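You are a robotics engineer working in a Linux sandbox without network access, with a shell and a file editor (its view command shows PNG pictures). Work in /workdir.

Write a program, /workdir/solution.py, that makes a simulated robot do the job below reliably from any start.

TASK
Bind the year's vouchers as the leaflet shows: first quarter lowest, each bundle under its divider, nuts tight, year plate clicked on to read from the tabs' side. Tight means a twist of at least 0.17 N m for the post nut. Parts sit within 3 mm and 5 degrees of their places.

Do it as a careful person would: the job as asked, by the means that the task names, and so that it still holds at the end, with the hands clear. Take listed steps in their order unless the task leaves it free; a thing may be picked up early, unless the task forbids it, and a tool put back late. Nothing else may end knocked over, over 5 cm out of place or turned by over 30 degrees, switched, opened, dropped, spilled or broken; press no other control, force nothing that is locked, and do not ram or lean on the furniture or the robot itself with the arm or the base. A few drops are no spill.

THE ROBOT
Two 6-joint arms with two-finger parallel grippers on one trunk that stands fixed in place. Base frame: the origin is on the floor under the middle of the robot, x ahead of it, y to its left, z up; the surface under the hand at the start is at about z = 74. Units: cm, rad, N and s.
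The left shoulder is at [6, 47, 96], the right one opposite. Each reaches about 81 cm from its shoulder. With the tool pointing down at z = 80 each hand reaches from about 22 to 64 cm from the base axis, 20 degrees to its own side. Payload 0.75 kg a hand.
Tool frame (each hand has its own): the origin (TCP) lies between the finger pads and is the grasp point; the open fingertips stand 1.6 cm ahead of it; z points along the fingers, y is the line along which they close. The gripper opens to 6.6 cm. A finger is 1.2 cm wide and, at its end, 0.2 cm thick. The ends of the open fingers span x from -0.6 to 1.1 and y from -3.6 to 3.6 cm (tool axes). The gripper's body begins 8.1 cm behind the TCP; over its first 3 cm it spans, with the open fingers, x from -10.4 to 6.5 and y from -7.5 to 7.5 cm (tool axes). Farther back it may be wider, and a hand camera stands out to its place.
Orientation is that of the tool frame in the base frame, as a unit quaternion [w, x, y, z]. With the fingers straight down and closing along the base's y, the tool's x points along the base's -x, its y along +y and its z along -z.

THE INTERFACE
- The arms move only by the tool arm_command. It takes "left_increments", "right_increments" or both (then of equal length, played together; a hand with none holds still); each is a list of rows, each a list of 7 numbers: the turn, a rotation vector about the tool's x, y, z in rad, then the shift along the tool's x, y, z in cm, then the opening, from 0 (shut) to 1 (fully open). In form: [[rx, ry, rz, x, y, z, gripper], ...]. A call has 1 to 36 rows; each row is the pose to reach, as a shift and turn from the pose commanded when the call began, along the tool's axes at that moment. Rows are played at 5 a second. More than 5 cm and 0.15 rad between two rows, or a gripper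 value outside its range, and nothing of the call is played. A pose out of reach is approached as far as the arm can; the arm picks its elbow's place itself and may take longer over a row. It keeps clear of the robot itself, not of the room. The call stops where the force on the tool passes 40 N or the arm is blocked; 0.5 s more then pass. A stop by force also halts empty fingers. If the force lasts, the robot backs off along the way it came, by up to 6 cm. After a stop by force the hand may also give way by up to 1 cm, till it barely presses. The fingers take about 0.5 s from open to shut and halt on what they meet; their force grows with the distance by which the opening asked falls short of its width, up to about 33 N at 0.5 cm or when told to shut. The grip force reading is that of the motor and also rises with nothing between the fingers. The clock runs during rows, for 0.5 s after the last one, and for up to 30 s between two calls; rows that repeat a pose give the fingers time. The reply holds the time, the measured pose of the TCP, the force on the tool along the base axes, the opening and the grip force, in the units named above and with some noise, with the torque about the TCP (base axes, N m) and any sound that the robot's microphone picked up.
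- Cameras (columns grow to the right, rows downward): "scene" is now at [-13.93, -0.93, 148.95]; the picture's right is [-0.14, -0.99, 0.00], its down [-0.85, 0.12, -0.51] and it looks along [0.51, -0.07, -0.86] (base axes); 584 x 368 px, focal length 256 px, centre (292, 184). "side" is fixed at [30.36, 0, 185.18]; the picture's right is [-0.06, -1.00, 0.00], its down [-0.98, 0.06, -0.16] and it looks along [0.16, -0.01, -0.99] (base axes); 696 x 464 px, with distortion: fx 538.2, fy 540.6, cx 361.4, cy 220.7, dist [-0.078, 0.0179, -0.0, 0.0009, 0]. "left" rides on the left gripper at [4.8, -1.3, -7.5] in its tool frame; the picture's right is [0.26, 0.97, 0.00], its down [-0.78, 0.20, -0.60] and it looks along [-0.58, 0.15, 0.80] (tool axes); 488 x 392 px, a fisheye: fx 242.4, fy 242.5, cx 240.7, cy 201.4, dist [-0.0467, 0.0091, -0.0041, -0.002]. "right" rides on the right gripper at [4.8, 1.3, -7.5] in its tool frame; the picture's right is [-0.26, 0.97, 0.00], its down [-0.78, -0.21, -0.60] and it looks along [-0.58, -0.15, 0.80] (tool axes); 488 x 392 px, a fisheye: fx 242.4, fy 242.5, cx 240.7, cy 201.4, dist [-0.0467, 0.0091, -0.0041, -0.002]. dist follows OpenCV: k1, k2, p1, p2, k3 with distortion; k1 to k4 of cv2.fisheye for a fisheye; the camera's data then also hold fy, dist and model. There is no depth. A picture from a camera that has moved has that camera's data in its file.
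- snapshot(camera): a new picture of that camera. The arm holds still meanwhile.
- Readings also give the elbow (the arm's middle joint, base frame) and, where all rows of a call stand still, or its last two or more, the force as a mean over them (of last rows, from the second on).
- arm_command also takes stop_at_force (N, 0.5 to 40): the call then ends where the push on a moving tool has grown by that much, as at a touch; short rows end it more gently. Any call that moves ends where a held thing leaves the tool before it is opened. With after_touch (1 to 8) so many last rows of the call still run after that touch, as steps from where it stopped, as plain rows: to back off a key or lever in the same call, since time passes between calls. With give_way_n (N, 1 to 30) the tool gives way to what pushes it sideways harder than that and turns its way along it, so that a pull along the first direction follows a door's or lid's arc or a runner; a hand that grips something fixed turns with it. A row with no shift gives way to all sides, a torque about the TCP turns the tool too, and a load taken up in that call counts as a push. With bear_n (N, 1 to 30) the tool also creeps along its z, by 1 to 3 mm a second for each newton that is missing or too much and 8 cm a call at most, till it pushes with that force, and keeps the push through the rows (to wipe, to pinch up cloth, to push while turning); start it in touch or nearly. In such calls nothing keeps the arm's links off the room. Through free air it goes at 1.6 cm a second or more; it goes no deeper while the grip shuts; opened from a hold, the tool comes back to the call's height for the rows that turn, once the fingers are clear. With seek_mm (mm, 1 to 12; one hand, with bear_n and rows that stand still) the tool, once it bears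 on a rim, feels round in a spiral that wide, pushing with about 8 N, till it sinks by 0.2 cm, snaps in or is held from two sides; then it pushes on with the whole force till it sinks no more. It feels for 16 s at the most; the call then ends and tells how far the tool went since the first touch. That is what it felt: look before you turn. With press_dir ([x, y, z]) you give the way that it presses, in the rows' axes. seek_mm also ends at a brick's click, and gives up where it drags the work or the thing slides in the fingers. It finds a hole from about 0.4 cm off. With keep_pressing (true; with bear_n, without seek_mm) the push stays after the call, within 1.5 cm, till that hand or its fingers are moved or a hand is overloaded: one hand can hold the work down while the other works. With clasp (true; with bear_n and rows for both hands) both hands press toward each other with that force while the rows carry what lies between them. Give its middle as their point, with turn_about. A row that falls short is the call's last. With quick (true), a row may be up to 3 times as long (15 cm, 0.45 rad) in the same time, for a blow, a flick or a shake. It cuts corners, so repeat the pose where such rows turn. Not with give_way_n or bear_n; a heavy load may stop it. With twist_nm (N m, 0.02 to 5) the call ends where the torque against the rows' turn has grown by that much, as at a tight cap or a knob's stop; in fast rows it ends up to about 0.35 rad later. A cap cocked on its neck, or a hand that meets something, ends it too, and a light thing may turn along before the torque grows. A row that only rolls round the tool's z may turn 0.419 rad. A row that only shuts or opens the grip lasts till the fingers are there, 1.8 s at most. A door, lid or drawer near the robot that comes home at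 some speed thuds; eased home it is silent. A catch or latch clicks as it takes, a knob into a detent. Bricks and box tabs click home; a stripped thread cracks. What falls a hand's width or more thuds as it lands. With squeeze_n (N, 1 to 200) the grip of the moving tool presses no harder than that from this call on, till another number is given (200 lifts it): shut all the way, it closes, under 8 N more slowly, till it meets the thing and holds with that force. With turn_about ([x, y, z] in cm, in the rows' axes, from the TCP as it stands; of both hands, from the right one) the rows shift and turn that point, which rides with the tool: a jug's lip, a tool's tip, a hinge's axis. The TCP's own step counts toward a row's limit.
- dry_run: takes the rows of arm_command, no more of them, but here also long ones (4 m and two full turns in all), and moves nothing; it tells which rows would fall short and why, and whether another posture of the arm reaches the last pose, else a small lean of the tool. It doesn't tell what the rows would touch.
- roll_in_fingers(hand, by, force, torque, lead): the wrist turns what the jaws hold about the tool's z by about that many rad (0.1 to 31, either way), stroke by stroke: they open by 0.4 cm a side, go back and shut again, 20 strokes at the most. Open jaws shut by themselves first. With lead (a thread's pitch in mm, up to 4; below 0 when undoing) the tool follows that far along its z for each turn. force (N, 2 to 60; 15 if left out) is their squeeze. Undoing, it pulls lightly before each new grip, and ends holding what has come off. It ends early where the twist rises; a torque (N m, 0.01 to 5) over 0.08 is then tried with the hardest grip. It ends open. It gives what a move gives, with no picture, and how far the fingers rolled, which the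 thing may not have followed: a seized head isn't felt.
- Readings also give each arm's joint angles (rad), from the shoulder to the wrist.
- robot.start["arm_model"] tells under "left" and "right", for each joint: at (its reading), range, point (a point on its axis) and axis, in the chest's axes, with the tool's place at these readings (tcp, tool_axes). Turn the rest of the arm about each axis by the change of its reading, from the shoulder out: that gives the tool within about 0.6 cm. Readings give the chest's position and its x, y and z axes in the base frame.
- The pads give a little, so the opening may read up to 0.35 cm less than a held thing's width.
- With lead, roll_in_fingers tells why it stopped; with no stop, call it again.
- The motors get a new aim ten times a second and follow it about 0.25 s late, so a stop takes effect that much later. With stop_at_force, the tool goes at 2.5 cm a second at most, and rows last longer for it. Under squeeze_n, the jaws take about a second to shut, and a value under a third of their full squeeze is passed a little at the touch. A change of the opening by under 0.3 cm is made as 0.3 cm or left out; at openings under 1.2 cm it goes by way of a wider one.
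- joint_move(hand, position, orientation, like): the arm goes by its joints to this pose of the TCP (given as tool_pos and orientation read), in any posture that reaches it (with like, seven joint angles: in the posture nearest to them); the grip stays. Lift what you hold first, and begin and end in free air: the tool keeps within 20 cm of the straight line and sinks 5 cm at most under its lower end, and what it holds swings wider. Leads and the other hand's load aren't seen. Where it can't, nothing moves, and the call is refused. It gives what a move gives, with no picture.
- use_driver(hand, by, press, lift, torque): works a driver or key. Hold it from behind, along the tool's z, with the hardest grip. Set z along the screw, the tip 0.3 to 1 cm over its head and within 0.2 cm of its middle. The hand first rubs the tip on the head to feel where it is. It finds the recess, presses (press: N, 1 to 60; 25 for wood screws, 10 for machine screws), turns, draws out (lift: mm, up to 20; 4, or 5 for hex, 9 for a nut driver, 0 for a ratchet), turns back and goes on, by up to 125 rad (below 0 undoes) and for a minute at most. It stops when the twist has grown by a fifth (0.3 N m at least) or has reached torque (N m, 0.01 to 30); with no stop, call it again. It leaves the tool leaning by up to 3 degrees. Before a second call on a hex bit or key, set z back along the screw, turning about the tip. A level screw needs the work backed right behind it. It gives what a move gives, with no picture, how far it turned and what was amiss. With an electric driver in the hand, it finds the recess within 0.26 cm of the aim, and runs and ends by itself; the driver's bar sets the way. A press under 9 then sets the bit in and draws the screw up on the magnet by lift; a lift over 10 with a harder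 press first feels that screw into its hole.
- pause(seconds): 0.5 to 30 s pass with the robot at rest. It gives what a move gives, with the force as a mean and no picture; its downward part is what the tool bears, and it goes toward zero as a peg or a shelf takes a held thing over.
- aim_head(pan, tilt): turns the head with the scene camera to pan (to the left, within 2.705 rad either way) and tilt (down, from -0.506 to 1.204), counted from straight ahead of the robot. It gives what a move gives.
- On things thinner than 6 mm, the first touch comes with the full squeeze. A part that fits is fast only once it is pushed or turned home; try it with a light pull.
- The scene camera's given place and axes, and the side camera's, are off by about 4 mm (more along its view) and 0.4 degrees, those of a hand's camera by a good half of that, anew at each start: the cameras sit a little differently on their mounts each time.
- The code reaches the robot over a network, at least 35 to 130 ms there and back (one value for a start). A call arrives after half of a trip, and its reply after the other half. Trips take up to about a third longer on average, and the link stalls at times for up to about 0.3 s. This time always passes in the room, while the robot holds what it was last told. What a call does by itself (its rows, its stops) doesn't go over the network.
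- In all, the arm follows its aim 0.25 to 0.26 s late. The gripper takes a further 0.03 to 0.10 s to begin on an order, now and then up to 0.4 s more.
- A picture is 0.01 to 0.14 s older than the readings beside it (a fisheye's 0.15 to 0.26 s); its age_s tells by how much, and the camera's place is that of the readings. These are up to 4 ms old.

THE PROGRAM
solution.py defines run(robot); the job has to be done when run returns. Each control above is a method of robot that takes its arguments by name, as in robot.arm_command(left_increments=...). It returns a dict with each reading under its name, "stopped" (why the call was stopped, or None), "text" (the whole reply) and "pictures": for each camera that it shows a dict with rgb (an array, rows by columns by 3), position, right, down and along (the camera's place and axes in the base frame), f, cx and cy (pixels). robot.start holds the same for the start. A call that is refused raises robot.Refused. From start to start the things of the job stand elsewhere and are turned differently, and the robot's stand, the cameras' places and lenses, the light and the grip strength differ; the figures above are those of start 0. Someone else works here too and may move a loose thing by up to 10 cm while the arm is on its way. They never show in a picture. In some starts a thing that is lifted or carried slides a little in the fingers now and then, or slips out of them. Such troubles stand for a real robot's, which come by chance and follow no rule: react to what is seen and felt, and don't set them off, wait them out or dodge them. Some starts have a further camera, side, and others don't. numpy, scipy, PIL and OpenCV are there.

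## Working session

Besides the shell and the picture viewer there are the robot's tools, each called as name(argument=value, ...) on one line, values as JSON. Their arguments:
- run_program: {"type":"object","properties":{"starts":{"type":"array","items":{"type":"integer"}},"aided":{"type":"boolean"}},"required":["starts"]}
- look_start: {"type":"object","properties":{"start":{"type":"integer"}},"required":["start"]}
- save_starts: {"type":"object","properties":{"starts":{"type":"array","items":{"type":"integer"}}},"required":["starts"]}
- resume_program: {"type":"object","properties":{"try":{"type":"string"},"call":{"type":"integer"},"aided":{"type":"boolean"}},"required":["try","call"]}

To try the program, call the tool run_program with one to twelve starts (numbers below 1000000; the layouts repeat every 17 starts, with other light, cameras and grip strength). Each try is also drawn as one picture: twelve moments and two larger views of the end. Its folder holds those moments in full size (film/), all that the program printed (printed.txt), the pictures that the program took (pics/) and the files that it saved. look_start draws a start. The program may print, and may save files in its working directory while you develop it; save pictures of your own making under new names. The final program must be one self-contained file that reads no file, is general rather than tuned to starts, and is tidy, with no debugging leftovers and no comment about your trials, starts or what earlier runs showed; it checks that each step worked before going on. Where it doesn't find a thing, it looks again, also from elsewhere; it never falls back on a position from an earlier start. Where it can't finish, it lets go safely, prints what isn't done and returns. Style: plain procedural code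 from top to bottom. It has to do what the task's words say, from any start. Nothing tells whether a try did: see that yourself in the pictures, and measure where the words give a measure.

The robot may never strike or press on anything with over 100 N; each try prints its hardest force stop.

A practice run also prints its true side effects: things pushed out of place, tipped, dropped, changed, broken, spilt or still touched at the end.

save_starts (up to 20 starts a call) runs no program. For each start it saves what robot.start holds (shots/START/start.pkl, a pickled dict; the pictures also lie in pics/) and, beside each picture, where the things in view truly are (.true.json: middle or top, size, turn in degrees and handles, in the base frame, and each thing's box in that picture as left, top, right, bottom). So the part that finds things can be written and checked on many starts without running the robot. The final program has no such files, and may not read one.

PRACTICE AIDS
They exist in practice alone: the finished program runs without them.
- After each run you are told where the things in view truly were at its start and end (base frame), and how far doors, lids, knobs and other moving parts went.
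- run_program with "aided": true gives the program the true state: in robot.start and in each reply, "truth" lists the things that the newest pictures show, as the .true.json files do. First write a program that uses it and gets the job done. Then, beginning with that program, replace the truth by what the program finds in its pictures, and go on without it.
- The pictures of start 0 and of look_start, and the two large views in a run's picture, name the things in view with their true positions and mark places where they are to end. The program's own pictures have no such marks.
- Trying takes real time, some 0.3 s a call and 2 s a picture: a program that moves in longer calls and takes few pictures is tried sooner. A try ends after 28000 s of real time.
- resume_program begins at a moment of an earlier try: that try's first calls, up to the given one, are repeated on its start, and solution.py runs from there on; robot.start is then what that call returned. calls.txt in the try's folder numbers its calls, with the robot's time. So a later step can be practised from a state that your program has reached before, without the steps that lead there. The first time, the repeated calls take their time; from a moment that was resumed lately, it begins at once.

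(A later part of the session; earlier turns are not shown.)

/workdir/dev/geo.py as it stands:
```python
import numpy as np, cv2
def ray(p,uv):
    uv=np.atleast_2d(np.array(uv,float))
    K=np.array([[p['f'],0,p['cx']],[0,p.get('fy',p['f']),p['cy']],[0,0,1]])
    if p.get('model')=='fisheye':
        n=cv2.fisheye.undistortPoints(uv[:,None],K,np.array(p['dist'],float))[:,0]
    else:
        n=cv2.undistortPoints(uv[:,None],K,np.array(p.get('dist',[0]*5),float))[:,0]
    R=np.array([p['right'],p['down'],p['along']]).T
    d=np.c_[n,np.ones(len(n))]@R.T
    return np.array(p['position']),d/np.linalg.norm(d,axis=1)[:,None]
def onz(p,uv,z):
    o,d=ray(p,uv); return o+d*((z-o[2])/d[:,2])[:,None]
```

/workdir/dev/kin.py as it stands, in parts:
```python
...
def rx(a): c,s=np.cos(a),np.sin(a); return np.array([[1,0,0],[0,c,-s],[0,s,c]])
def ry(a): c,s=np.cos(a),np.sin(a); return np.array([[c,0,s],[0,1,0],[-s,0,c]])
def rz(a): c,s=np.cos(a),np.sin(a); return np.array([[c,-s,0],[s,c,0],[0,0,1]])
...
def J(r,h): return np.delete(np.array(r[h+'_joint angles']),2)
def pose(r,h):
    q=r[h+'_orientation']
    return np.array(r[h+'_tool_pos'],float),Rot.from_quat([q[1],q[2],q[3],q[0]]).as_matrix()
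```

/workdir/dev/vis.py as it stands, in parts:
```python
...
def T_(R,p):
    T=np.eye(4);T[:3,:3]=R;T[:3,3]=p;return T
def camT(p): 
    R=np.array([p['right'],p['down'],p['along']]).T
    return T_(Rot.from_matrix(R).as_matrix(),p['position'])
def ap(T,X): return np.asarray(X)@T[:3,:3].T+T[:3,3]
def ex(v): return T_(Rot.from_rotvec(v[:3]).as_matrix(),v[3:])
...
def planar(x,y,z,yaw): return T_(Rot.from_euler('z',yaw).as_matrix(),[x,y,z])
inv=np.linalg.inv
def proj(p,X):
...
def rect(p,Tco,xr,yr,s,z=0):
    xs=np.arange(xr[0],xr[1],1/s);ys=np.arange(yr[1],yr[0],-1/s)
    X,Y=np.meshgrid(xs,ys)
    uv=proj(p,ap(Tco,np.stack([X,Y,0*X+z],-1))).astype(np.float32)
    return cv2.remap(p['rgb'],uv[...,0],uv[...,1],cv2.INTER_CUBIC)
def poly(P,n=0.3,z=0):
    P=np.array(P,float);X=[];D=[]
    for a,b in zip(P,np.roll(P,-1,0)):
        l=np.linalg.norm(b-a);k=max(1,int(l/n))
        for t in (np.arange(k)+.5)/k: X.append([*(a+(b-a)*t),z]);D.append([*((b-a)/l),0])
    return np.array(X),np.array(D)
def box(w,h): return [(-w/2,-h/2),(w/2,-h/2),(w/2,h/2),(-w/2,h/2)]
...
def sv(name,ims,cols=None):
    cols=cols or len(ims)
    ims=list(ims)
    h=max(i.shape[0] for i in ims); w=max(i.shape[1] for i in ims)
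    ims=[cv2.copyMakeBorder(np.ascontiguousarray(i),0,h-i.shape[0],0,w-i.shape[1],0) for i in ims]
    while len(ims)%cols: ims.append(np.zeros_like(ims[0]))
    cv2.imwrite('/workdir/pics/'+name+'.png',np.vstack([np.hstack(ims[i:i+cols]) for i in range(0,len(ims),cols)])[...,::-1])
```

View /workdir/pics/a.png

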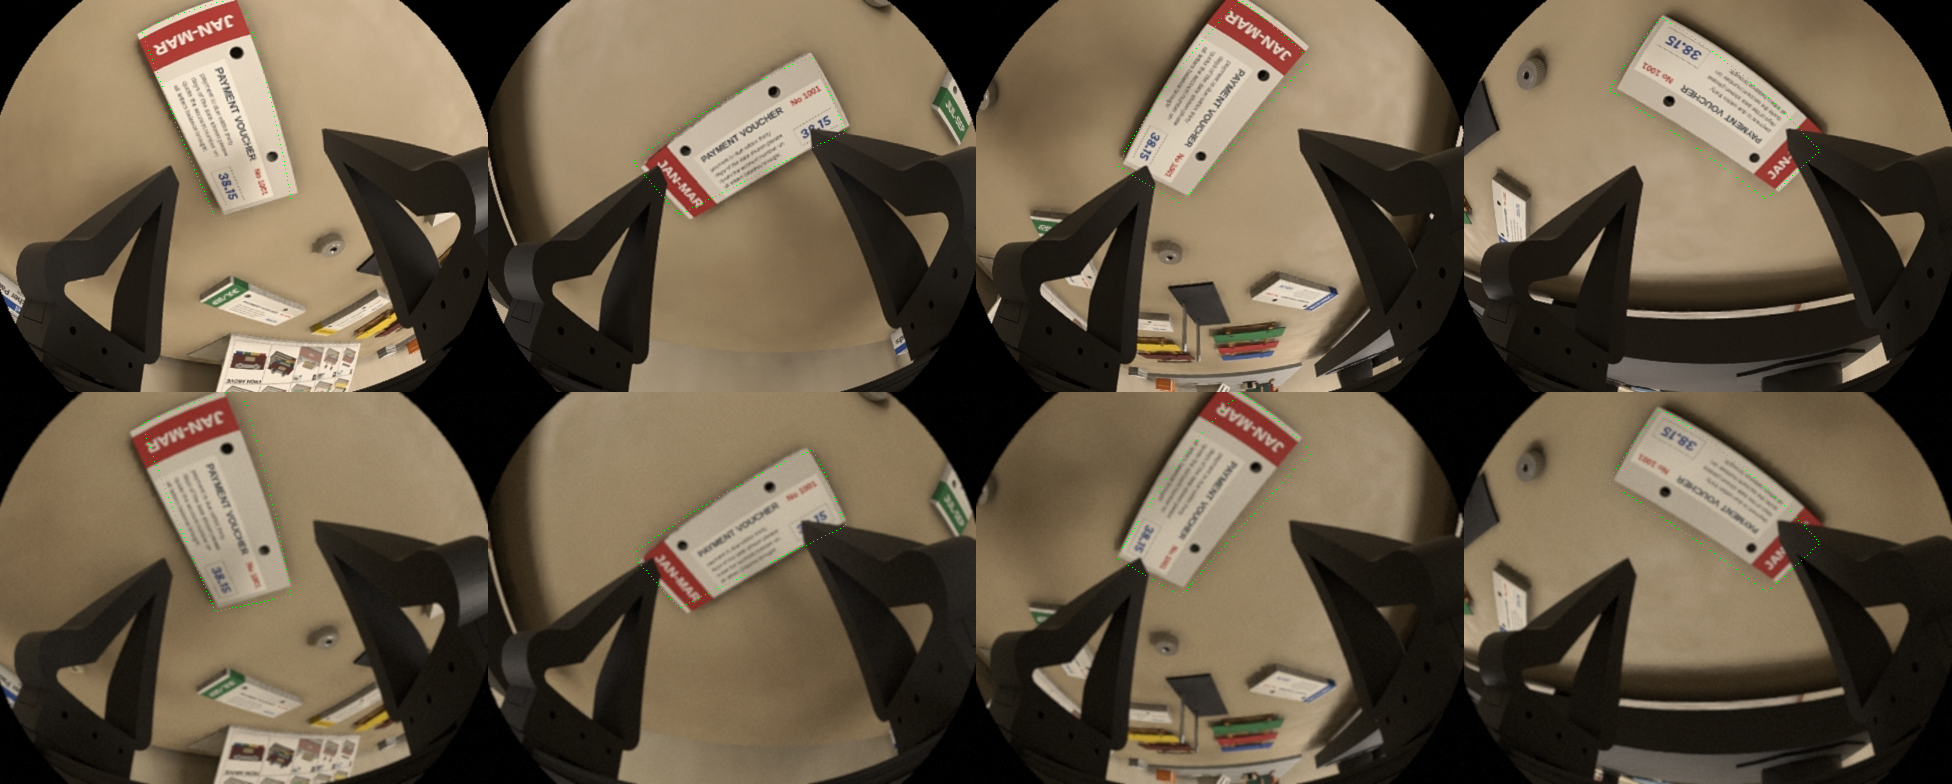

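```bash
cd /workdir/dev; cat >> vis.py <<'E'
def circle(x,y,r,z=0,n=24):
    a=np.arange(n)*2*np.pi/n
    return np.c_[x+r*np.cos(a),y+r*np.sin(a),0*a+z],np.c_[-np.sin(a),np.cos(a),0*a]
def efit(p,T,X,D,img,ok,reaches=(12,8,5,3,2,2),sign=None):
    # inside (left of tangent seen from +z) brighter
    sign=np.ones(len(X)) if sign is None else sign
    for reach in reaches:
        u=proj(p,ap(T,X));N=np.cross([0,0,1],D)
        t=proj(p,ap(T,X+D*.01))-u;t/=np.linalg.norm(t,axis=1)[:,None]
        n=np.c_[-t[:,1],t[:,0]];n*=np.sign(((proj(p,ap(T,X+N*.01))-u)*n).sum(1))[:,None]
        s=np.arange(-reach-1,reach+1.01,.25)
        P=u[:,None]+n[:,None]*s[None,:,None]
        v=sum(map_coordinates(img,(P+t[:,None]*k)[...,::-1].transpose(2,0,1),order=1) for k in(-1,0,1))/3
        from scipy.ndimage import gaussian_filter1d
        g=gaussian_filter1d(v,3,axis=1,order=1)*4*sign[:,None]
        good=map_coordinates(ok.astype(float),P[...,::-1].transpose(2,0,1),order=0).min(1)>0
        k=np.argmax((g*np.exp(-.5*(s/reach)**2*.5))[:,4:-4],1)+4;i=np.arange(len(X))
        for _ in range(3): k=np.clip(k+(g[i,k+1]>g[i,k])-(g[i,k-1]>g[i,k])*1,1,len(s)-2)
        a,b,c=g[i,k-1],g[i,k],g[i,k+1]
        d=s[k]+.25*np.clip(.5*(a-c)/np.minimum(a-2*b+c,-1e-9),-1,1)
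        good&=b>3
        tg=u+n*d[:,None]
        f=lambda v:((proj(p,ap(T@ex(v),X[good]))-tg[good])*n[good]).sum(1)
        r=least_squares(f,np.zeros(6),loss='cauchy',f_scale=max(.3,reach/5))
        T=T@ex(r.x)
    return T,good,r.fun
E
cat > a2.py <<'E'
import pickle
from vis import *
np.set_printoptions(precision=2,suppress=True,linewidth=200)
ims=[];R=[]
for s in (0,17):
    L=[l for l in pickle.load(open(f'../runs/005_start{s}/log.pkl','rb')) if l['kind']=='pic']
    O=planar(42.3,-38.3,75.1,np.radians(47))
    X,D=poly(box(14,5.7),.15)
    k=~((X[:,0]>-6.8)&(X[:,0]<-4.6));X,D=X[k],D[k]
    for i in (0,25,27,29):
        p=L[i]['pic'];img=p['rgb'].min(2).astype(float)
        ok=cv2.erode((p['rgb'].max(2)>0).astype(np.uint8),np.ones((5,5)))>0
        T,g,r=efit(p,inv(camT(p))@O,X,D,img,ok)
        print(g.mean(),np.median(abs(r)))
        R.append(rect(p,T,(-7.5,7.5),(-3.5,3.5),60))
sv('a',R,2)
E
python3 a2.py
```

```text
0.9396551724137931 0.04888398147109882
0.9008620689655172 0.10116816603667003
0.9310344827586207 0.049998844907019904
0.9051724137931034 0.043253981778115055
0.9655172413793104 0.05534450495539915
0.8922413793103449 0.11626371381108856
0.9353448275862069 0.06866221255181934
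0.8836206896551724 0.08220224928319363
```

View /workdir/pics/a.png

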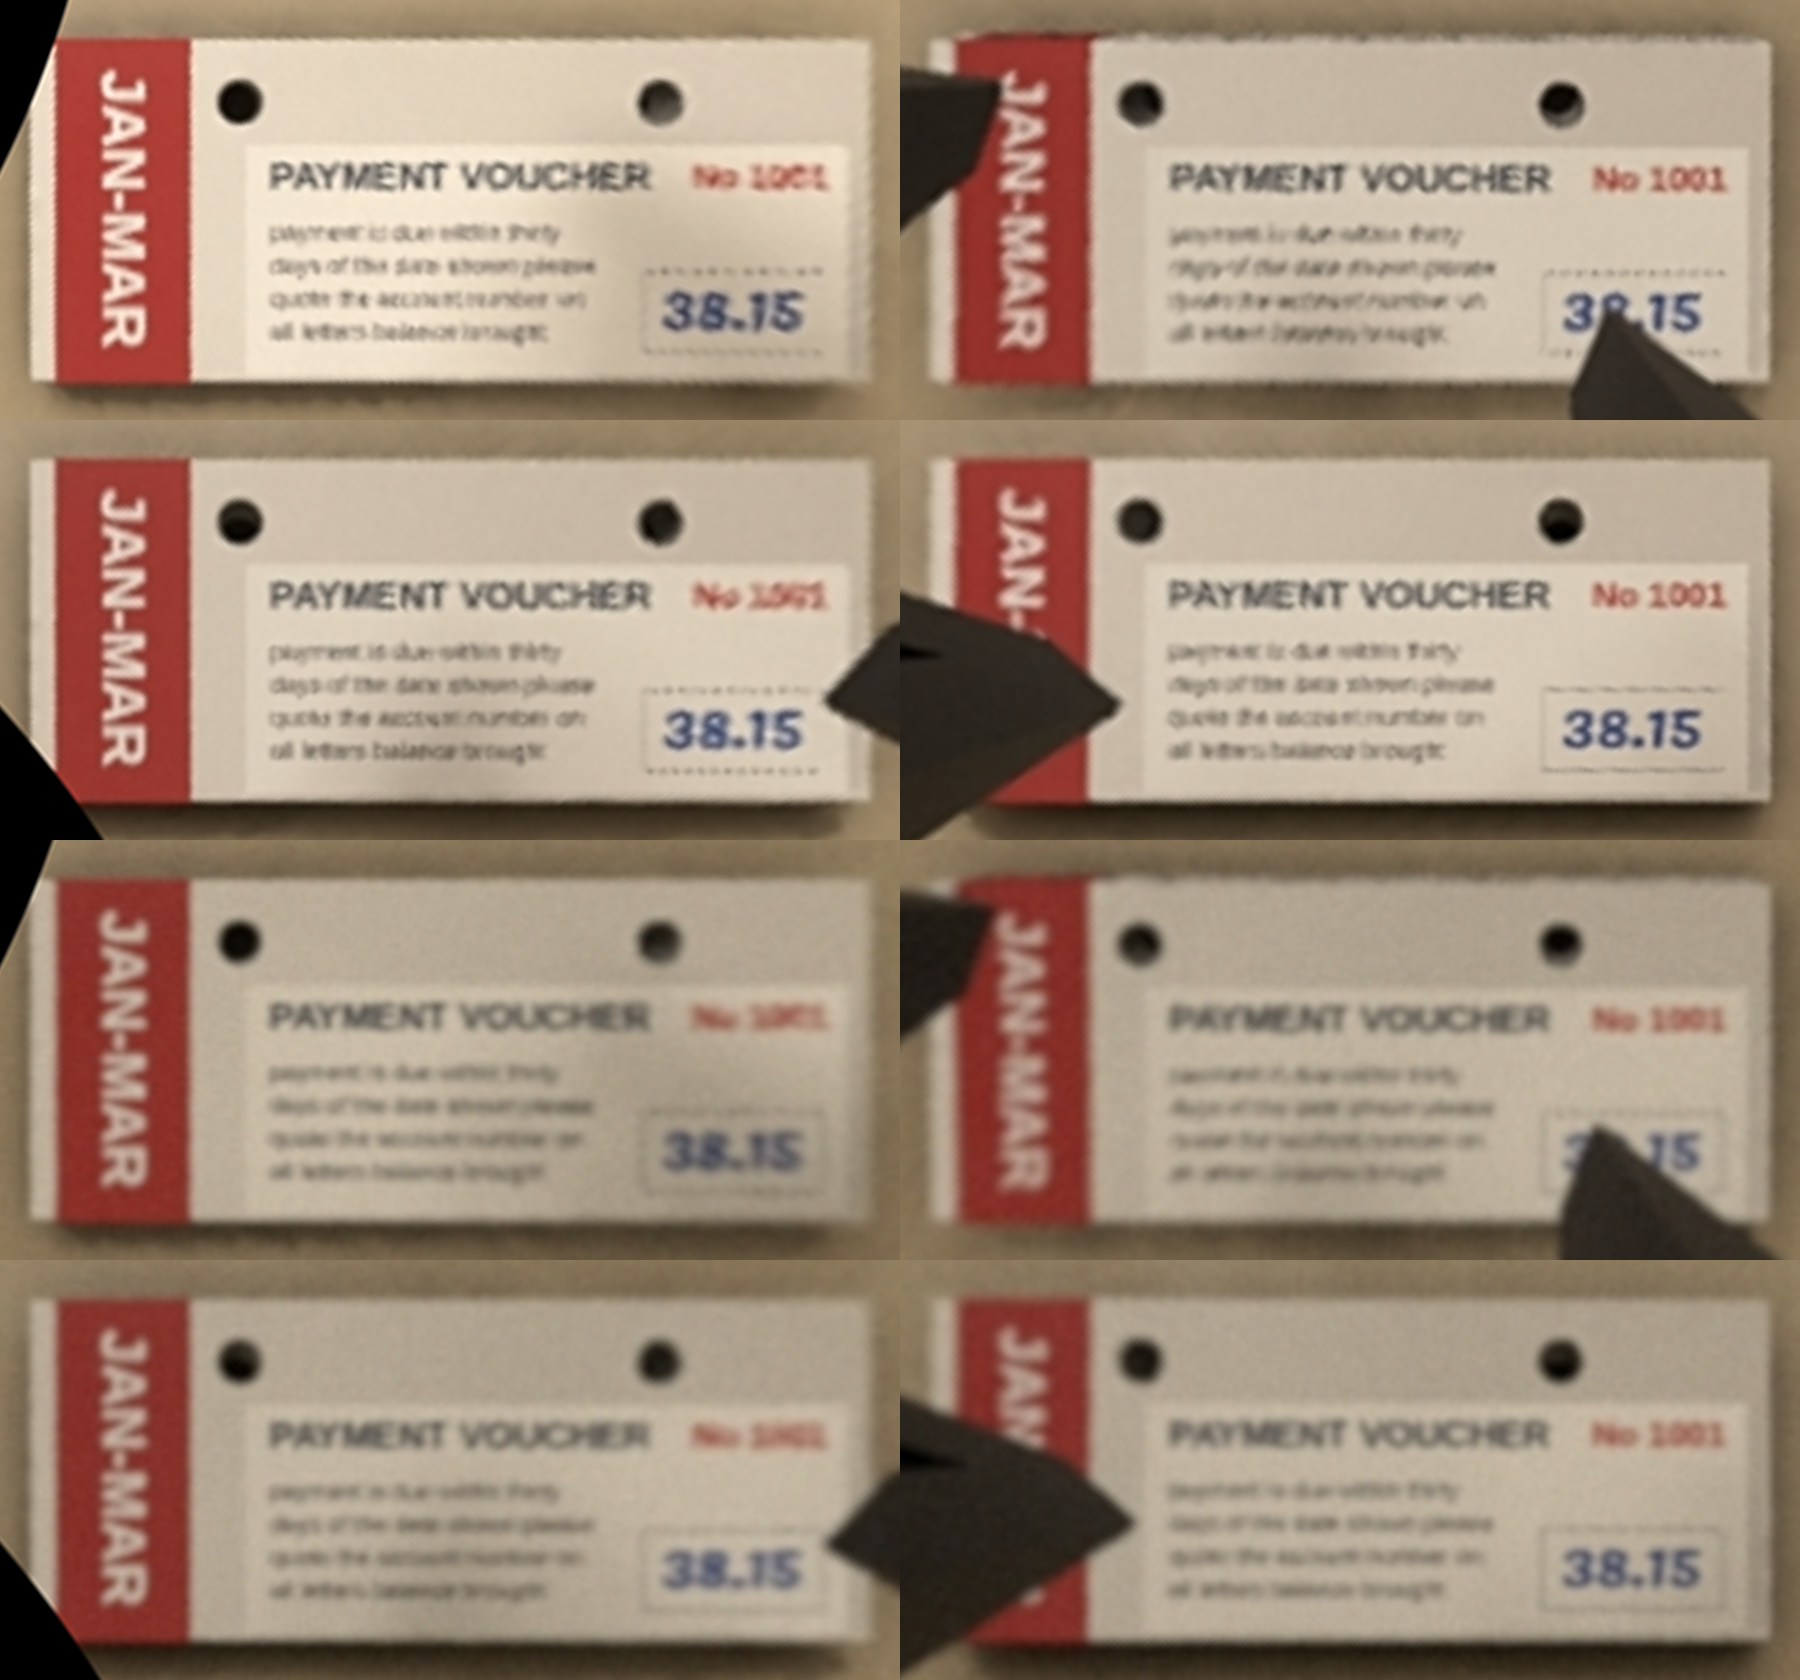

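```bash
cd /workdir/dev; cat > a3.py <<'E'
import pickle
from vis import *
from kin import J,pose
np.set_printoptions(precision=2,suppress=True,linewidth=200)
out={}
for s in (0,17):
    L=[l for l in pickle.load(open(f'../runs/005_start{s}/log.pkl','rb')) if l['kind']=='pic']
    X,D=poly(box(14,5.7),.15)
    k=~((X[:,0]>-6.8)&(X[:,0]<-4.1));X,D=X[k],D[k]
    for x in(-3.5,3.5):
        a,b=circle(x,1.8,.375);X=np.r_[X,a];D=np.r_[D,-b]
    for l in L[:-3]:
        O=planar(42.3,-38.3,75.1,np.radians(47)) if l['tag']!='blue' else planar(34,-10.1,75.3,np.radians(-42))
        p=l['pic'];img=p['rgb'].min(2).astype(float)
        ok=cv2.erode((p['rgb'].max(2)>0).astype(np.uint8),np.ones((5,5)))>0
        T,g,r=efit(p,inv(camT(p))@O,X,D,img,ok,(16,12,8,5,3,2,2))
        Ct=O@inv(T); tp,tR=pose(l['r'],'right'); G=T_(tR,tp)
        Gt=Ct@inv(camT(p))@G
        print(s,'%-5s'%l['tag'],'%.2f %.2f'%(g.mean(),np.median(abs(r))),'tcp',tp,'dpos',Gt[:3,3]-tp,'drot',np.degrees(Rot.from_matrix(Gt[:3,:3]@tR.T).as_rotvec()),J(l['r'],'right'), (inv(G)@camT(p))[:3,3])
E
python3 a3.py
```

```text
0 c     0.96 0.06 tcp [ 42.41 -37.24  81.32] dpos [ 0.32 -0.43  0.28] drot [ 3.45  0.65 -3.94] [ 0.26  0.35  1.99  0.01  0.8  -0.56] [ 4.77  1.35 -7.37]
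0 off   0.85 0.06 tcp [ 44.84 -37.19  81.13] dpos [ 0.29 -0.43  0.19] drot [ 3.67  0.62 -3.8 ] [ 0.24  0.42  1.88  0.01  0.84 -0.58] [ 4.71  1.31 -7.44]
0 back  0.99 0.05 tcp [ 41.99 -37.45  80.61] dpos [ 0.34 -0.42  0.23] drot [ 3.36  0.6  -3.96] [ 0.26  0.37  1.99  0.01  0.8  -0.57] [ 4.75  1.34 -7.44]
0 off   0.95 0.11 tcp [ 39.07 -37.52  80.75] dpos [ 0.33 -0.46  0.2 ] drot [ 3.46  0.57 -4.12] [ 0.28  0.3   2.11  0.01  0.75 -0.55] [ 4.72  1.37 -7.42]
0 back  0.99 0.06 tcp [ 41.82 -37.24  81.12] dpos [ 0.32 -0.41  0.23] drot [ 3.36  0.6  -3.97] [ 0.26  0.35  2.    0.01  0.79 -0.56] [ 4.75  1.34 -7.43]
0 off   0.90 0.11 tcp [ 41.87 -34.48  81.14] dpos [ 0.33 -0.44  0.27] drot [ 3.5   0.99 -3.93] [ 0.33  0.37  1.97  0.01  0.8  -0.49] [ 4.73  1.34 -7.4 ]
0 back  0.98 0.06 tcp [ 41.9  -37.19  80.67] dpos [ 0.34 -0.4   0.24] drot [ 3.28  0.51 -4.04] [ 0.26  0.36  1.99  0.01  0.8  -0.56] [ 4.75  1.32 -7.41]
0 off   1.00 0.06 tcp [ 41.95 -40.18  80.53] dpos [ 0.33 -0.41  0.19] drot [ 3.42  0.44 -4.06] [ 0.18  0.35  2.02  0.01  0.78 -0.64] [ 4.74  1.32 -7.41]
0 back  1.00 0.05 tcp [ 41.74 -37.42  80.76] dpos [ 0.31 -0.42  0.21] drot [ 3.34  0.67 -4.03] [ 0.26  0.35  2.    0.01  0.79 -0.57] [ 4.73  1.34 -7.44]
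0 off   1.00 0.06 tcp [ 41.52 -37.45  83.22] dpos [ 0.31 -0.36  0.19] drot [ 3.57  0.7  -3.86] [ 0.26  0.3   1.99  0.01  0.87 -0.57] [ 4.72  1.33 -7.39]
0 back  0.97 0.06 tcp [ 42.13 -37.28  81.4 ] dpos [ 0.31 -0.42  0.31] drot [ 3.42  0.69 -3.95] [ 0.26  0.34  2.    0.01  0.79 -0.57] [ 4.73  1.33 -7.4 ]
0 off   0.95 0.06 tcp [ 42.21 -37.29  79.38] dpos [ 0.32 -0.49  0.23] drot [ 3.21  0.54 -4.11] [ 0.26  0.39  2.    0.01  0.73 -0.57] [ 4.74  1.39 -7.41]
0 back  1.00 0.06 tcp [ 41.6  -37.4   80.18] dpos [ 0.32 -0.4   0.2 ] drot [ 3.24  0.54 -4.07] [ 0.26  0.37  2.    0.01  0.78 -0.57] [ 4.76  1.33 -7.42]
0 roff  0.93 0.06 tcp [ 41.9  -37.16  80.54] dpos [ 0.64 -0.51  0.36] drot [ 3.16  0.38 -4.01] [ 0.16  0.36  2.03  0.3   0.76 -0.89] [ 4.78  1.31 -7.39]
0 rback 1.00 0.06 tcp [ 41.68 -37.43  80.61] dpos [ 0.33 -0.33  0.23] drot [ 3.64  0.65 -3.8 ] [ 0.26  0.36  2.    0.02  0.79 -0.58] [ 4.73  1.34 -7.42]
0 roff  1.00 0.07 tcp [ 41.89 -37.42  81.09] dpos [ 0.01 -0.4   0.07] drot [ 3.4   0.81 -4.05] [ 0.36  0.38  1.96 -0.23  0.88 -0.3 ] [ 4.74  1.36 -7.43]
0 rback 1.00 0.05 tcp [ 41.81 -37.27  80.56] dpos [ 0.29 -0.44  0.21] drot [ 3.25  0.59 -3.96] [ 0.26  0.37  1.99  0.01  0.8  -0.56] [ 4.73  1.31 -7.41]
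0 roff  1.00 0.07 tcp [ 41.86 -37.22  81.04] dpos [ 0.34 -0.18  0.19] drot [ 3.46  0.46 -3.75] [ 0.24  0.45  1.84  0.06  1.04 -0.62] [ 4.74  1.34 -7.42]
0 rback 0.99 0.06 tcp [ 41.88 -37.3   80.56] dpos [ 0.35 -0.42  0.22] drot [ 3.33  0.87 -3.84] [ 0.26  0.37  1.99  0.02  0.8  -0.57] [ 4.74  1.37 -7.4 ]
0 roff  0.93 0.06 tcp [ 41.89 -37.3   80.61] dpos [ 0.27 -0.68  0.26] drot [ 3.05  0.56 -4.18] [ 0.29  0.29  2.15 -0.09  0.53 -0.46] [ 4.78  1.33 -7.4 ]
0 rback 0.99 0.06 tcp [ 41.8  -37.2   81.03] dpos [ 0.33 -0.43  0.23] drot [ 3.37  0.53 -3.99] [ 0.26  0.35  2.    0.01  0.79 -0.56] [ 4.75  1.36 -7.43]
0 roff  0.96 0.09 tcp [ 41.85 -37.22  81.03] dpos [ 0.36 -0.36  0.23] drot [ 3.43  0.77 -3.97] [ 0.26  0.35  2.    0.01  0.79 -0.77] [ 4.73  1.33 -7.44]
0 rback 0.99 0.05 tcp [ 41.85 -37.36  81.04] dpos [ 0.28 -0.34  0.23] drot [ 3.53  0.59 -3.7 ] [ 0.26  0.35  2.    0.01  0.79 -0.57] [ 4.72  1.33 -7.4 ]
0 roff  1.00 0.07 tcp [ 41.83 -37.32  81.04] dpos [ 0.25 -0.46  0.23] drot [ 3.29  0.51 -4.  ] [ 0.26  0.35  2.    0.01  0.79 -0.37] [ 4.75  1.34 -7.4 ]
0 rback 0.99 0.06 tcp [ 41.84 -37.32  81.04] dpos [ 0.31 -0.4   0.23] drot [ 3.24  0.47 -3.98] [ 0.26  0.35  2.    0.01  0.79 -0.57] [ 4.74  1.35 -7.41]
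0 yaw   0.92 0.09 tcp [ 41.68 -37.35  82.38] dpos [-0.33 -0.41  0.11] drot [ 2.73  0.56 -3.81] [0.26 0.32 1.99 0.01 0.85 1.29] [ 4.83  1.28 -7.41]
0 yaw   0.96 0.13 tcp [ 41.78 -37.29  82.47] dpos [ 0.03 -0.52  0.21] drot [ 3.15  0.51 -4.06] [0.26 0.32 1.99 0.02 0.85 0.42] [ 4.81  1.32 -7.43]
0 yaw   0.95 0.06 tcp [ 41.81 -37.34  82.52] dpos [ 0.37 -0.01  0.22] drot [ 3.57  0.98 -3.88] [ 0.26  0.32  1.99  0.01  0.85 -1.49] [ 4.69  1.31 -7.44]
0 yaw   0.79 0.23 tcp [ 41.82 -37.36  82.55] dpos [1.13 1.52 1.1 ] drot [-6.62  7.1  -3.27] [ 0.26  0.32  1.98  0.01  0.85 -2.36] [ 4.68  1.2  -7.43]
0 yaw   0.92 0.06 tcp [ 41.85 -37.2   82.57] dpos [-0.19  0.26  0.23] drot [ 2.53  0.71 -3.86] [ 0.27  0.32  1.98 -0.    0.85 -3.06] [ 4.77  1.17 -7.43]
0 pitch 0.82 0.06 tcp [ 41.92 -36.92  82.63] dpos [ 0.61 -1.18  0.4 ] drot [ 2.63  0.22 -4.2 ] [ 0.14  0.18  2.35  1.    0.3  -1.46] [ 4.82  1.36 -7.41]
0 pitch 1.00 0.05 tcp [ 41.82 -37.25  83.09] dpos [ 0.03 -0.2   0.04] drot [ 4.03  0.54 -3.55] [ 0.33  0.49  1.72 -0.12  1.27 -0.27] [ 4.72  1.37 -7.44]
0 grip  1.00 0.07 tcp [ 41.81 -37.12  80.49] dpos [ 0.26 -0.46  0.21] drot [ 3.25  0.53 -4.04] [ 0.27  0.37  2.   -0.01  0.79 -0.39] [ 4.75  1.34 -7.43]
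0 grip  0.96 0.06 tcp [ 41.81 -37.18  80.52] dpos [ 0.26 -0.46  0.22] drot [ 3.28  0.52 -4.03] [ 0.27  0.37  2.   -0.01  0.79 -0.39] [ 4.75  1.36 -7.4 ]
0 grip  0.81 0.07 tcp [ 41.82 -37.21  80.53] dpos [ 0.25 -0.45  0.22] drot [ 3.23  0.52 -4.04] [ 0.27  0.37  2.   -0.01  0.79 -0.39] [ 4.75  1.37 -7.41]
0 grip  0.68 0.06 tcp [ 41.78 -37.18  80.55] dpos [ 0.29 -0.45  0.24] drot [ 3.35  0.77 -4.04] [ 0.27  0.37  2.   -0.01  0.79 -0.39] [ 4.75  1.35 -7.41]
0 grip  0.64 0.23 tcp [ 41.79 -37.21  80.57] dpos [ 0.4  -1.6   0.71] drot [13.44  1.99 -4.73] [ 0.27  0.36  2.   -0.01  0.79 -0.39] [ 4.75  1.37 -7.41]
0 grip  0.94 0.08 tcp [ 41.79 -37.21  80.59] dpos [ 0.23 -0.43  0.22] drot [ 3.2   0.41 -3.99] [ 0.27  0.36  2.   -0.01  0.79 -0.39] [ 4.75  1.32 -7.41]
0 grip  1.00 0.06 tcp [ 41.84 -37.14  80.62] dpos [ 0.24 -0.47  0.21] drot [ 3.26  0.49 -4.03] [ 0.27  0.36  2.   -0.01  0.79 -0.39] [ 4.77  1.35 -7.39]
0 blue  0.98 0.05 tcp [38.31 -9.11 81.64] dpos [-0.25 -0.5   0.45] drot [ 2.73  2.52 -3.74] [ 0.87  0.68  1.38 -0.02  1.09  1.76] [ 4.86  1.26 -7.4 ]
0 blue  0.85 0.06 tcp [38.38 -8.99 81.68] dpos [ 0.13 -0.52  0.42] drot [ 2.8   2.71 -3.66] [ 0.87  0.68  1.37 -0.02  1.1   0.69] [ 4.78  1.35 -7.41]
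0 blue  0.98 0.06 tcp [38.46 -8.92 81.69] dpos [ 0.36 -0.21  0.44] drot [ 2.98  2.84 -3.76] [ 0.87  0.68  1.37 -0.02  1.1  -0.53] [ 4.72  1.32 -7.4 ]
17 c     0.97 0.07 tcp [ 42.17 -37.16  81.34] dpos [-0.07 -0.07  0.4 ] drot [ 3.32  0.35 -4.27] [ 0.26  0.35  1.99  0.01  0.8  -0.56] [ 4.75  1.13 -7.37]
17 off   0.85 0.09 tcp [ 44.77 -36.99  81.  ] dpos [-0.06  0.    0.33] drot [ 3.06  0.23 -4.17] [ 0.25  0.42  1.88  0.01  0.84 -0.58] [ 4.74  1.14 -7.43]
17 back  1.00 0.08 tcp [ 41.91 -37.3   80.51] dpos [-0.07 -0.02  0.35] drot [ 3.04  0.16 -4.27] [ 0.26  0.37  1.99  0.01  0.8  -0.57] [ 4.75  1.16 -7.41]
17 off   0.96 0.17 tcp [ 38.94 -37.39  80.68] dpos [ 0.01 -0.09  0.32] drot [ 3.51  0.5  -4.34] [ 0.28  0.3   2.11  0.01  0.75 -0.55] [ 4.74  1.15 -7.4 ]
17 back  1.00 0.08 tcp [ 41.78 -37.21  81.14] dpos [-0.04 -0.06  0.36] drot [ 3.14  0.42 -4.31] [ 0.26  0.35  2.01  0.01  0.79 -0.57] [ 4.74  1.15 -7.37]
17 off   0.92 0.22 tcp [ 41.74 -34.4   81.03] dpos [ 0.06 -0.12  0.43] drot [ 3.72  1.52 -4.34] [ 0.33  0.36  1.98  0.01  0.8  -0.5 ] [ 4.76  1.16 -7.42]
17 back  1.00 0.08 tcp [ 41.8  -37.22  80.56] dpos [-0.06 -0.02  0.38] drot [ 3.09  0.27 -4.31] [ 0.26  0.36  2.    0.01  0.79 -0.57] [ 4.75  1.14 -7.38]
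17 off   1.00 0.09 tcp [ 41.74 -40.2   80.53] dpos [-0.03 -0.04  0.33] drot [ 3.2   0.18 -4.38] [ 0.18  0.35  2.02  0.02  0.78 -0.65] [ 4.71  1.17 -7.39]
17 back  1.00 0.08 tcp [ 41.76 -37.31  80.9 ] dpos [-0.07 -0.06  0.38] drot [ 3.16  0.3  -4.28] [ 0.26  0.35  2.01  0.02  0.79 -0.57] [ 4.72  1.19 -7.37]
17 off   1.00 0.07 tcp [ 41.49 -37.31  83.32] dpos [-0.04  0.    0.34] drot [ 3.5   0.38 -4.09] [ 0.26  0.3   1.99  0.02  0.88 -0.57] [ 4.75  1.16 -7.42]
17 back  0.98 0.08 tcp [ 42.11 -37.14  81.39] dpos [-0.05 -0.06  0.38] drot [ 3.28  0.4  -4.23] [ 0.26  0.34  2.    0.02  0.79 -0.57] [ 4.77  1.16 -7.38]
17 off   0.95 0.09 tcp [ 42.23 -37.13  79.37] dpos [-0.05 -0.06  0.4 ] drot [ 2.9   0.24 -4.44] [ 0.26  0.39  2.    0.02  0.74 -0.57] [ 4.75  1.16 -7.37]
17 back  1.00 0.08 tcp [ 41.74 -37.22  80.24] dpos [-0.07 -0.04  0.34] drot [ 3.1   0.3  -4.33] [ 0.26  0.37  2.    0.02  0.78 -0.57] [ 4.76  1.15 -7.4 ]
17 roff  0.94 0.08 tcp [ 41.86 -37.02  80.52] dpos [ 0.24 -0.15  0.54] drot [ 3.05  0.13 -4.43] [ 0.16  0.36  2.03  0.3   0.76 -0.88] [ 4.74  1.17 -7.42]
17 rback 1.00 0.07 tcp [ 41.66 -37.31  80.56] dpos [-0.08 -0.    0.35] drot [ 3.24  0.2  -4.4 ] [ 0.26  0.36  2.    0.02  0.79 -0.58] [ 4.73  1.15 -7.42]
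17 roff  1.00 0.10 tcp [ 41.85 -37.31  81.09] dpos [-0.34 -0.06  0.16] drot [ 3.46  0.65 -4.17] [ 0.36  0.38  1.96 -0.23  0.88 -0.3 ] [ 4.72  1.17 -7.39]
17 rback 1.00 0.09 tcp [ 41.86 -37.13  80.48] dpos [-0.05 -0.07  0.33] drot [ 2.86  0.22 -4.49] [ 0.26  0.37  1.99  0.01  0.8  -0.57] [ 4.75  1.14 -7.42]
17 roff  1.00 0.09 tcp [ 41.75 -37.21  81.06] dpos [0.02 0.12 0.41] drot [ 3.44  0.33 -4.11] [ 0.24  0.45  1.85  0.07  1.04 -0.62] [ 4.73  1.16 -7.41]
17 rback 1.00 0.08 tcp [ 41.78 -37.31  80.56] dpos [-0.05  0.01  0.39] drot [ 3.06  0.28 -4.35] [ 0.26  0.37  1.99  0.02  0.8  -0.58] [ 4.74  1.13 -7.4 ]
17 roff  0.94 0.11 tcp [ 41.85 -37.24  80.53] dpos [-0.05 -0.32  0.25] drot [ 2.91  0.5  -4.38] [ 0.29  0.29  2.15 -0.09  0.53 -0.46] [ 4.79  1.23 -7.41]
17 rback 1.00 0.09 tcp [ 41.68 -37.08  81.01] dpos [-0.08 -0.06  0.38] drot [ 3.14  0.26 -4.27] [ 0.27  0.35  2.01  0.01  0.79 -0.56] [ 4.71  1.14 -7.39]
17 roff  0.99 0.10 tcp [ 41.74 -37.2   81.01] dpos [-0.1  -0.    0.36] drot [ 3.14  0.18 -4.3 ] [ 0.26  0.35  2.01  0.01  0.79 -0.77] [ 4.78  1.16 -7.38]
17 rback 1.00 0.09 tcp [ 41.82 -37.21  80.99] dpos [-0.07 -0.05  0.37] drot [ 3.16  0.31 -4.27] [ 0.26  0.35  2.    0.01  0.79 -0.57] [ 4.75  1.17 -7.4 ]
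17 roff  1.00 0.11 tcp [ 41.79 -37.2   81.02] dpos [-0.   -0.07  0.36] drot [ 3.26  0.65 -4.36] [ 0.26  0.35  2.    0.01  0.79 -0.38] [ 4.74  1.17 -7.4 ]
17 rback 1.00 0.08 tcp [ 41.81 -37.18  81.02] dpos [-0.07 -0.02  0.35] drot [ 3.16  0.3  -4.29] [ 0.26  0.35  2.    0.01  0.79 -0.56] [ 4.75  1.15 -7.42]
17 yaw   0.91 0.13 tcp [ 41.56 -37.27  82.29] dpos [ 0.08 -0.21  0.31] drot [ 2.99  1.88 -4.15] [0.26 0.33 1.99 0.02 0.85 1.28] [ 4.67  1.33 -7.39]
17 yaw   0.94 0.18 tcp [ 41.61 -37.26  82.34] dpos [ 0.19 -0.12  0.41] drot [ 3.17  1.77 -4.53] [0.26 0.32 1.99 0.02 0.85 0.42] [ 4.64  1.23 -7.4 ]
17 yaw   0.95 0.09 tcp [ 41.67 -37.29  82.45] dpos [-0.17  0.04  0.35] drot [ 3.66  0.44 -4.19] [ 0.26  0.32  1.99  0.02  0.85 -1.5 ] [ 4.83  1.17 -7.4 ]
17 yaw   1.00 0.11 tcp [ 41.71 -37.26  82.48] dpos [-0.29  0.06  0.37] drot [ 3.22  0.5  -4.25] [ 0.26  0.32  1.99  0.02  0.85 -2.37] [ 4.89  1.24 -7.4 ]
17 yaw   0.91 0.11 tcp [ 41.73 -37.13  82.49] dpos [-0.34  0.03  0.34] drot [ 2.75  0.57 -4.2 ] [ 0.27  0.32  1.99  0.    0.84 -3.06] [ 4.85  1.32 -7.43]
17 pitch 0.84 0.12 tcp [ 41.84 -36.73  82.71] dpos [ 0.33 -0.87  0.53] drot [ 2.75  0.01 -4.62] [ 0.14  0.17  2.35  1.    0.3  -1.44] [ 4.79  1.18 -7.37]
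17 pitch 1.00 0.10 tcp [ 41.77 -37.06  83.08] dpos [-0.23  0.2   0.23] drot [ 3.7   0.77 -3.73] [ 0.33  0.49  1.72 -0.12  1.27 -0.28] [ 4.68  1.15 -7.4 ]
17 grip  1.00 0.11 tcp [ 41.78 -36.89  80.32] dpos [-0.04 -0.09  0.35] drot [ 3.27  0.53 -4.31] [ 0.28  0.37  2.   -0.01  0.79 -0.38] [ 4.71  1.19 -7.41]
17 grip  0.96 0.12 tcp [ 41.76 -36.88  80.34] dpos [-0.03 -0.09  0.36] drot [ 3.26  0.57 -4.29] [ 0.28  0.37  2.   -0.01  0.79 -0.38] [ 4.7   1.18 -7.4 ]
17 grip  0.83 0.11 tcp [ 41.75 -36.88  80.35] dpos [-0.03 -0.09  0.38] drot [ 3.33  0.64 -4.33] [ 0.28  0.37  2.   -0.    0.79 -0.39] [ 4.7   1.16 -7.39]
17 grip  0.68 0.11 tcp [ 41.75 -36.91  80.37] dpos [-0.02 -0.1   0.38] drot [ 3.35  0.73 -4.43] [ 0.28  0.37  2.   -0.    0.79 -0.39] [ 4.7   1.18 -7.39]
17 grip  0.66 0.36 tcp [ 41.74 -36.88  80.38] dpos [ 0.08 -1.71  1.1 ] drot [17.61  2.02 -5.24] [ 0.28  0.37  2.   -0.    0.79 -0.39] [ 4.71  1.16 -7.4 ]
17 grip  0.94 0.15 tcp [ 41.73 -36.87  80.4 ] dpos [-0.1  -0.07  0.35] drot [ 3.33  0.15 -4.13] [ 0.28  0.37  2.    0.    0.79 -0.39] [ 4.73  1.12 -7.4 ]
17 grip  1.00 0.12 tcp [ 41.72 -36.86  80.41] dpos [-0.05 -0.07  0.37] drot [ 3.31  0.54 -4.29] [ 0.28  0.37  2.    0.    0.79 -0.39] [ 4.72  1.13 -7.39]
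17 blue  1.00 0.07 tcp [38.27 -8.96 81.81] dpos [-0.12 -0.18  0.62] drot [ 2.6   2.66 -3.91] [ 0.87  0.68  1.37 -0.01  1.11  1.76] [ 4.66  1.3  -7.38]
17 blue  0.85 0.06 tcp [38.41 -8.75 81.85] dpos [-0.06 -0.06  0.6 ] drot [ 2.56  2.32 -3.91] [ 0.87  0.68  1.36 -0.01  1.1   0.69] [ 4.69  1.19 -7.38]
17 blue  0.98 0.08 tcp [38.35 -8.81 81.81] dpos [-0.12 -0.02  0.59] drot [ 3.13  2.37 -4.  ] [ 0.87  0.68  1.36 -0.01  1.1  -0.53] [ 4.8   1.18 -7.37]
```

```bash
cd /workdir
cd dev; cat > a4.py <<'E'
import pickle,json,glob
from geo import *
from kin import *
np.set_printoptions(precision=1,suppress=True,linewidth=200)
d=pickle.load(open('../shots/0/start.pkl','rb'))['pictures']
for z in (80,84,88):
    print(z,onz(d['scene'],[(48,245),(477,188),(250,218)],z).ravel(),onz(d['side'],[(46,390),(400,368)],z).ravel())
print('table',onz(d['side'],[(62,18),(50,380),(672,0),(695,180)],74))
def things(s):
    T={}
    for f in sorted(glob.glob(f'../shots/{s}/pics/*.true.json')):
        for t in json.load(open(f))['things']: T[(t['name'],tuple(t['centre']))]=t
    return list(T.values())
def dist(h,p,R):
    return np.linalg.norm(p-R[:,2]*21.6-[6,47 if h=='left' else -47,96.])
for s in range(17):
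    o=[]
    for t in things(s):
        if 'rest' in t['name']: continue
        best=None
        for h in ('left','right'):
          for flip in ((0,np.pi) if 'nut' not in t['name'] else np.arange(0,6.28,.2)):
            for a in range(0,46,5):
              for b in (0,-6,6):
                for off in ((0,2) if t['size'][0]>10 else (0,)):
                    Ry=rz(np.radians(t['yaw'])+flip)
                    R=Ry@rx(np.radians(b))@ry(-np.radians(a))@np.diag([-1.,1,-1])
                    p=np.array([*t['centre'][:2],74.3])-Ry[:,0]*off
                    if max(dist(h,p,R),dist(h,p+[0,0,5],R))<59.3:
                        c=a+abs(b)*3+off*6
                        if best is None or c<best[0]: best=(c,h[0],a,b,off)
        if best is None or best[0]>0: o.append('%s:%s'%(t['name'][:8],best and best[1:]))
    print(s,' '.join(o).replace("'",'').replace(' (','('))
E
python3 a4.py
```

```text
80 [ 16.7  62.4  80.   17.6 -63.2  80.   17.2   7.1  80. ] [18.1 62.3 80.  18.8 -6.6 80. ]
84 [ 14.9  58.7  84.   15.8 -59.6  84.   15.3   6.6  84. ] [18.6 60.  84.  19.2 -6.4 84. ]
88 [ 13.1  55.1  88.   14.  -56.   88.   13.5   6.2  88. ] [19.  57.6 88.  19.6 -6.1 88. ]
table [[100.   65.2  74. ]
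 [ 19.4  65.   74. ]
 [ 95.8 -76.6  74. ]
 [ 52.9 -74.3  74. ]]
0 yellow v:(r, 45, 6, 0) second q:(l, 35, 0, 0) green vo:(r, 10, 0, 0) binder c:(l, 20, 0, 0) clamp ba:(l, 10, 0, 0) year pla:(r, 5, 0, 0)
1 second q:(l, 15, 0, 0) green vo:None blue vou:(r, 30, 0, 0) binder c:(l, 5, 0, 0) clamp ba:(l, 5, 0, 0) year pla:(l, 25, 0, 0)
2 second q:(l, 15, 0, 0) green vo:(r, 35, 0, 0) blue vou:(l, 35, 0, 0) binder c:(l, 5, 0, 0) clamp ba:(l, 5, 0, 0) post nut:(r, 25, 0, 0)
3 second q:(l, 45, 0, 2) binder c:(l, 20, 0, 0) clamp ba:(l, 10, 0, 0) post nut:(r, 10, 0, 0) post nut:(r, 30, 0, 0) year pla:(r, 20, 0, 0)
4 second q:(l, 15, 0, 0) green vo:None binder c:(l, 15, 0, 0) clamp ba:(l, 15, 0, 0) post nut:(l, 35, 0, 0) post nut:(r, 15, 0, 0)
5 second q:(l, 25, 0, 0) blue vou:None binder c:(l, 10, 0, 0) clamp ba:(l, 5, 0, 0) post nut:(r, 5, 0, 0) post nut:(r, 25, 0, 0) year pla:(r, 45, 6, 0)
6 red vouc:(r, 5, 0, 0) second q:(l, 10, 0, 0) green vo:(l, 40, 0, 0) binder c:(l, 10, 0, 0) clamp ba:(l, 10, 0, 0) post nut:(r, 20, 0, 0) year pla:None
7 yellow v:(l, 30, 0, 0) second q:(l, 20, 0, 0) binder c:(l, 15, 0, 0) clamp ba:(l, 15, 0, 0) year pla:(r, 30, 0, 0)
8 yellow v:(r, 40, 0, 2) second q:(l, 20, 0, 0) green vo:(r, 5, 0, 0) binder c:(l, 10, 0, 0) clamp ba:(l, 10, 0, 0)
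9 yellow v:(r, 10, 0, 0) second q:(l, 45, 0, 0) binder c:(l, 25, 0, 0) clamp ba:(l, 15, 0, 0) post nut:(r, 35, 0, 0) year pla:(r, 10, 0, 0)
10 second q:(l, 25, 0, 0) green vo:(r, 35, 0, 0) blue vou:None binder c:(l, 5, 0, 0) year pla:(l, 10, 0, 0)
11 yellow v:(r, 20, 0, 0) second q:(l, 30, 0, 0) green vo:(l, 45, 0, 0) binder c:(l, 25, 0, 0) clamp ba:(l, 20, 0, 0) post nut:(r, 5, 0, 0) year pla:(r, 0, -6, 0)
12 yellow v:(l, 15, 0, 0) green vo:None post nut:(r, 15, 0, 0) year pla:(r, 25, 0, 0)
13 yellow v:None second q:(l, 30, 0, 0) binder c:(l, 25, 0, 0) clamp ba:(l, 20, 0, 0) year pla:(r, 40, 0, 0)
14 red vouc:(r, 5, 0, 0) yellow v:(r, 30, 0, 0) second q:(l, 30, 0, 0) green vo:(r, 40, 0, 2) binder c:(l, 15, 0, 0) clamp ba:(l, 10, 0, 0)
15 yellow v:(r, 45, 0, 0) second q:(l, 10, 0, 0) green vo:None binder c:(l, 5, 0, 0) year pla:None
16 second q:(l, 30, 0, 0) green vo:None blue vou:(r, 40, 0, 0) binder c:(l, 15, 0, 0) clamp ba:(l, 10, 0, 0)
```

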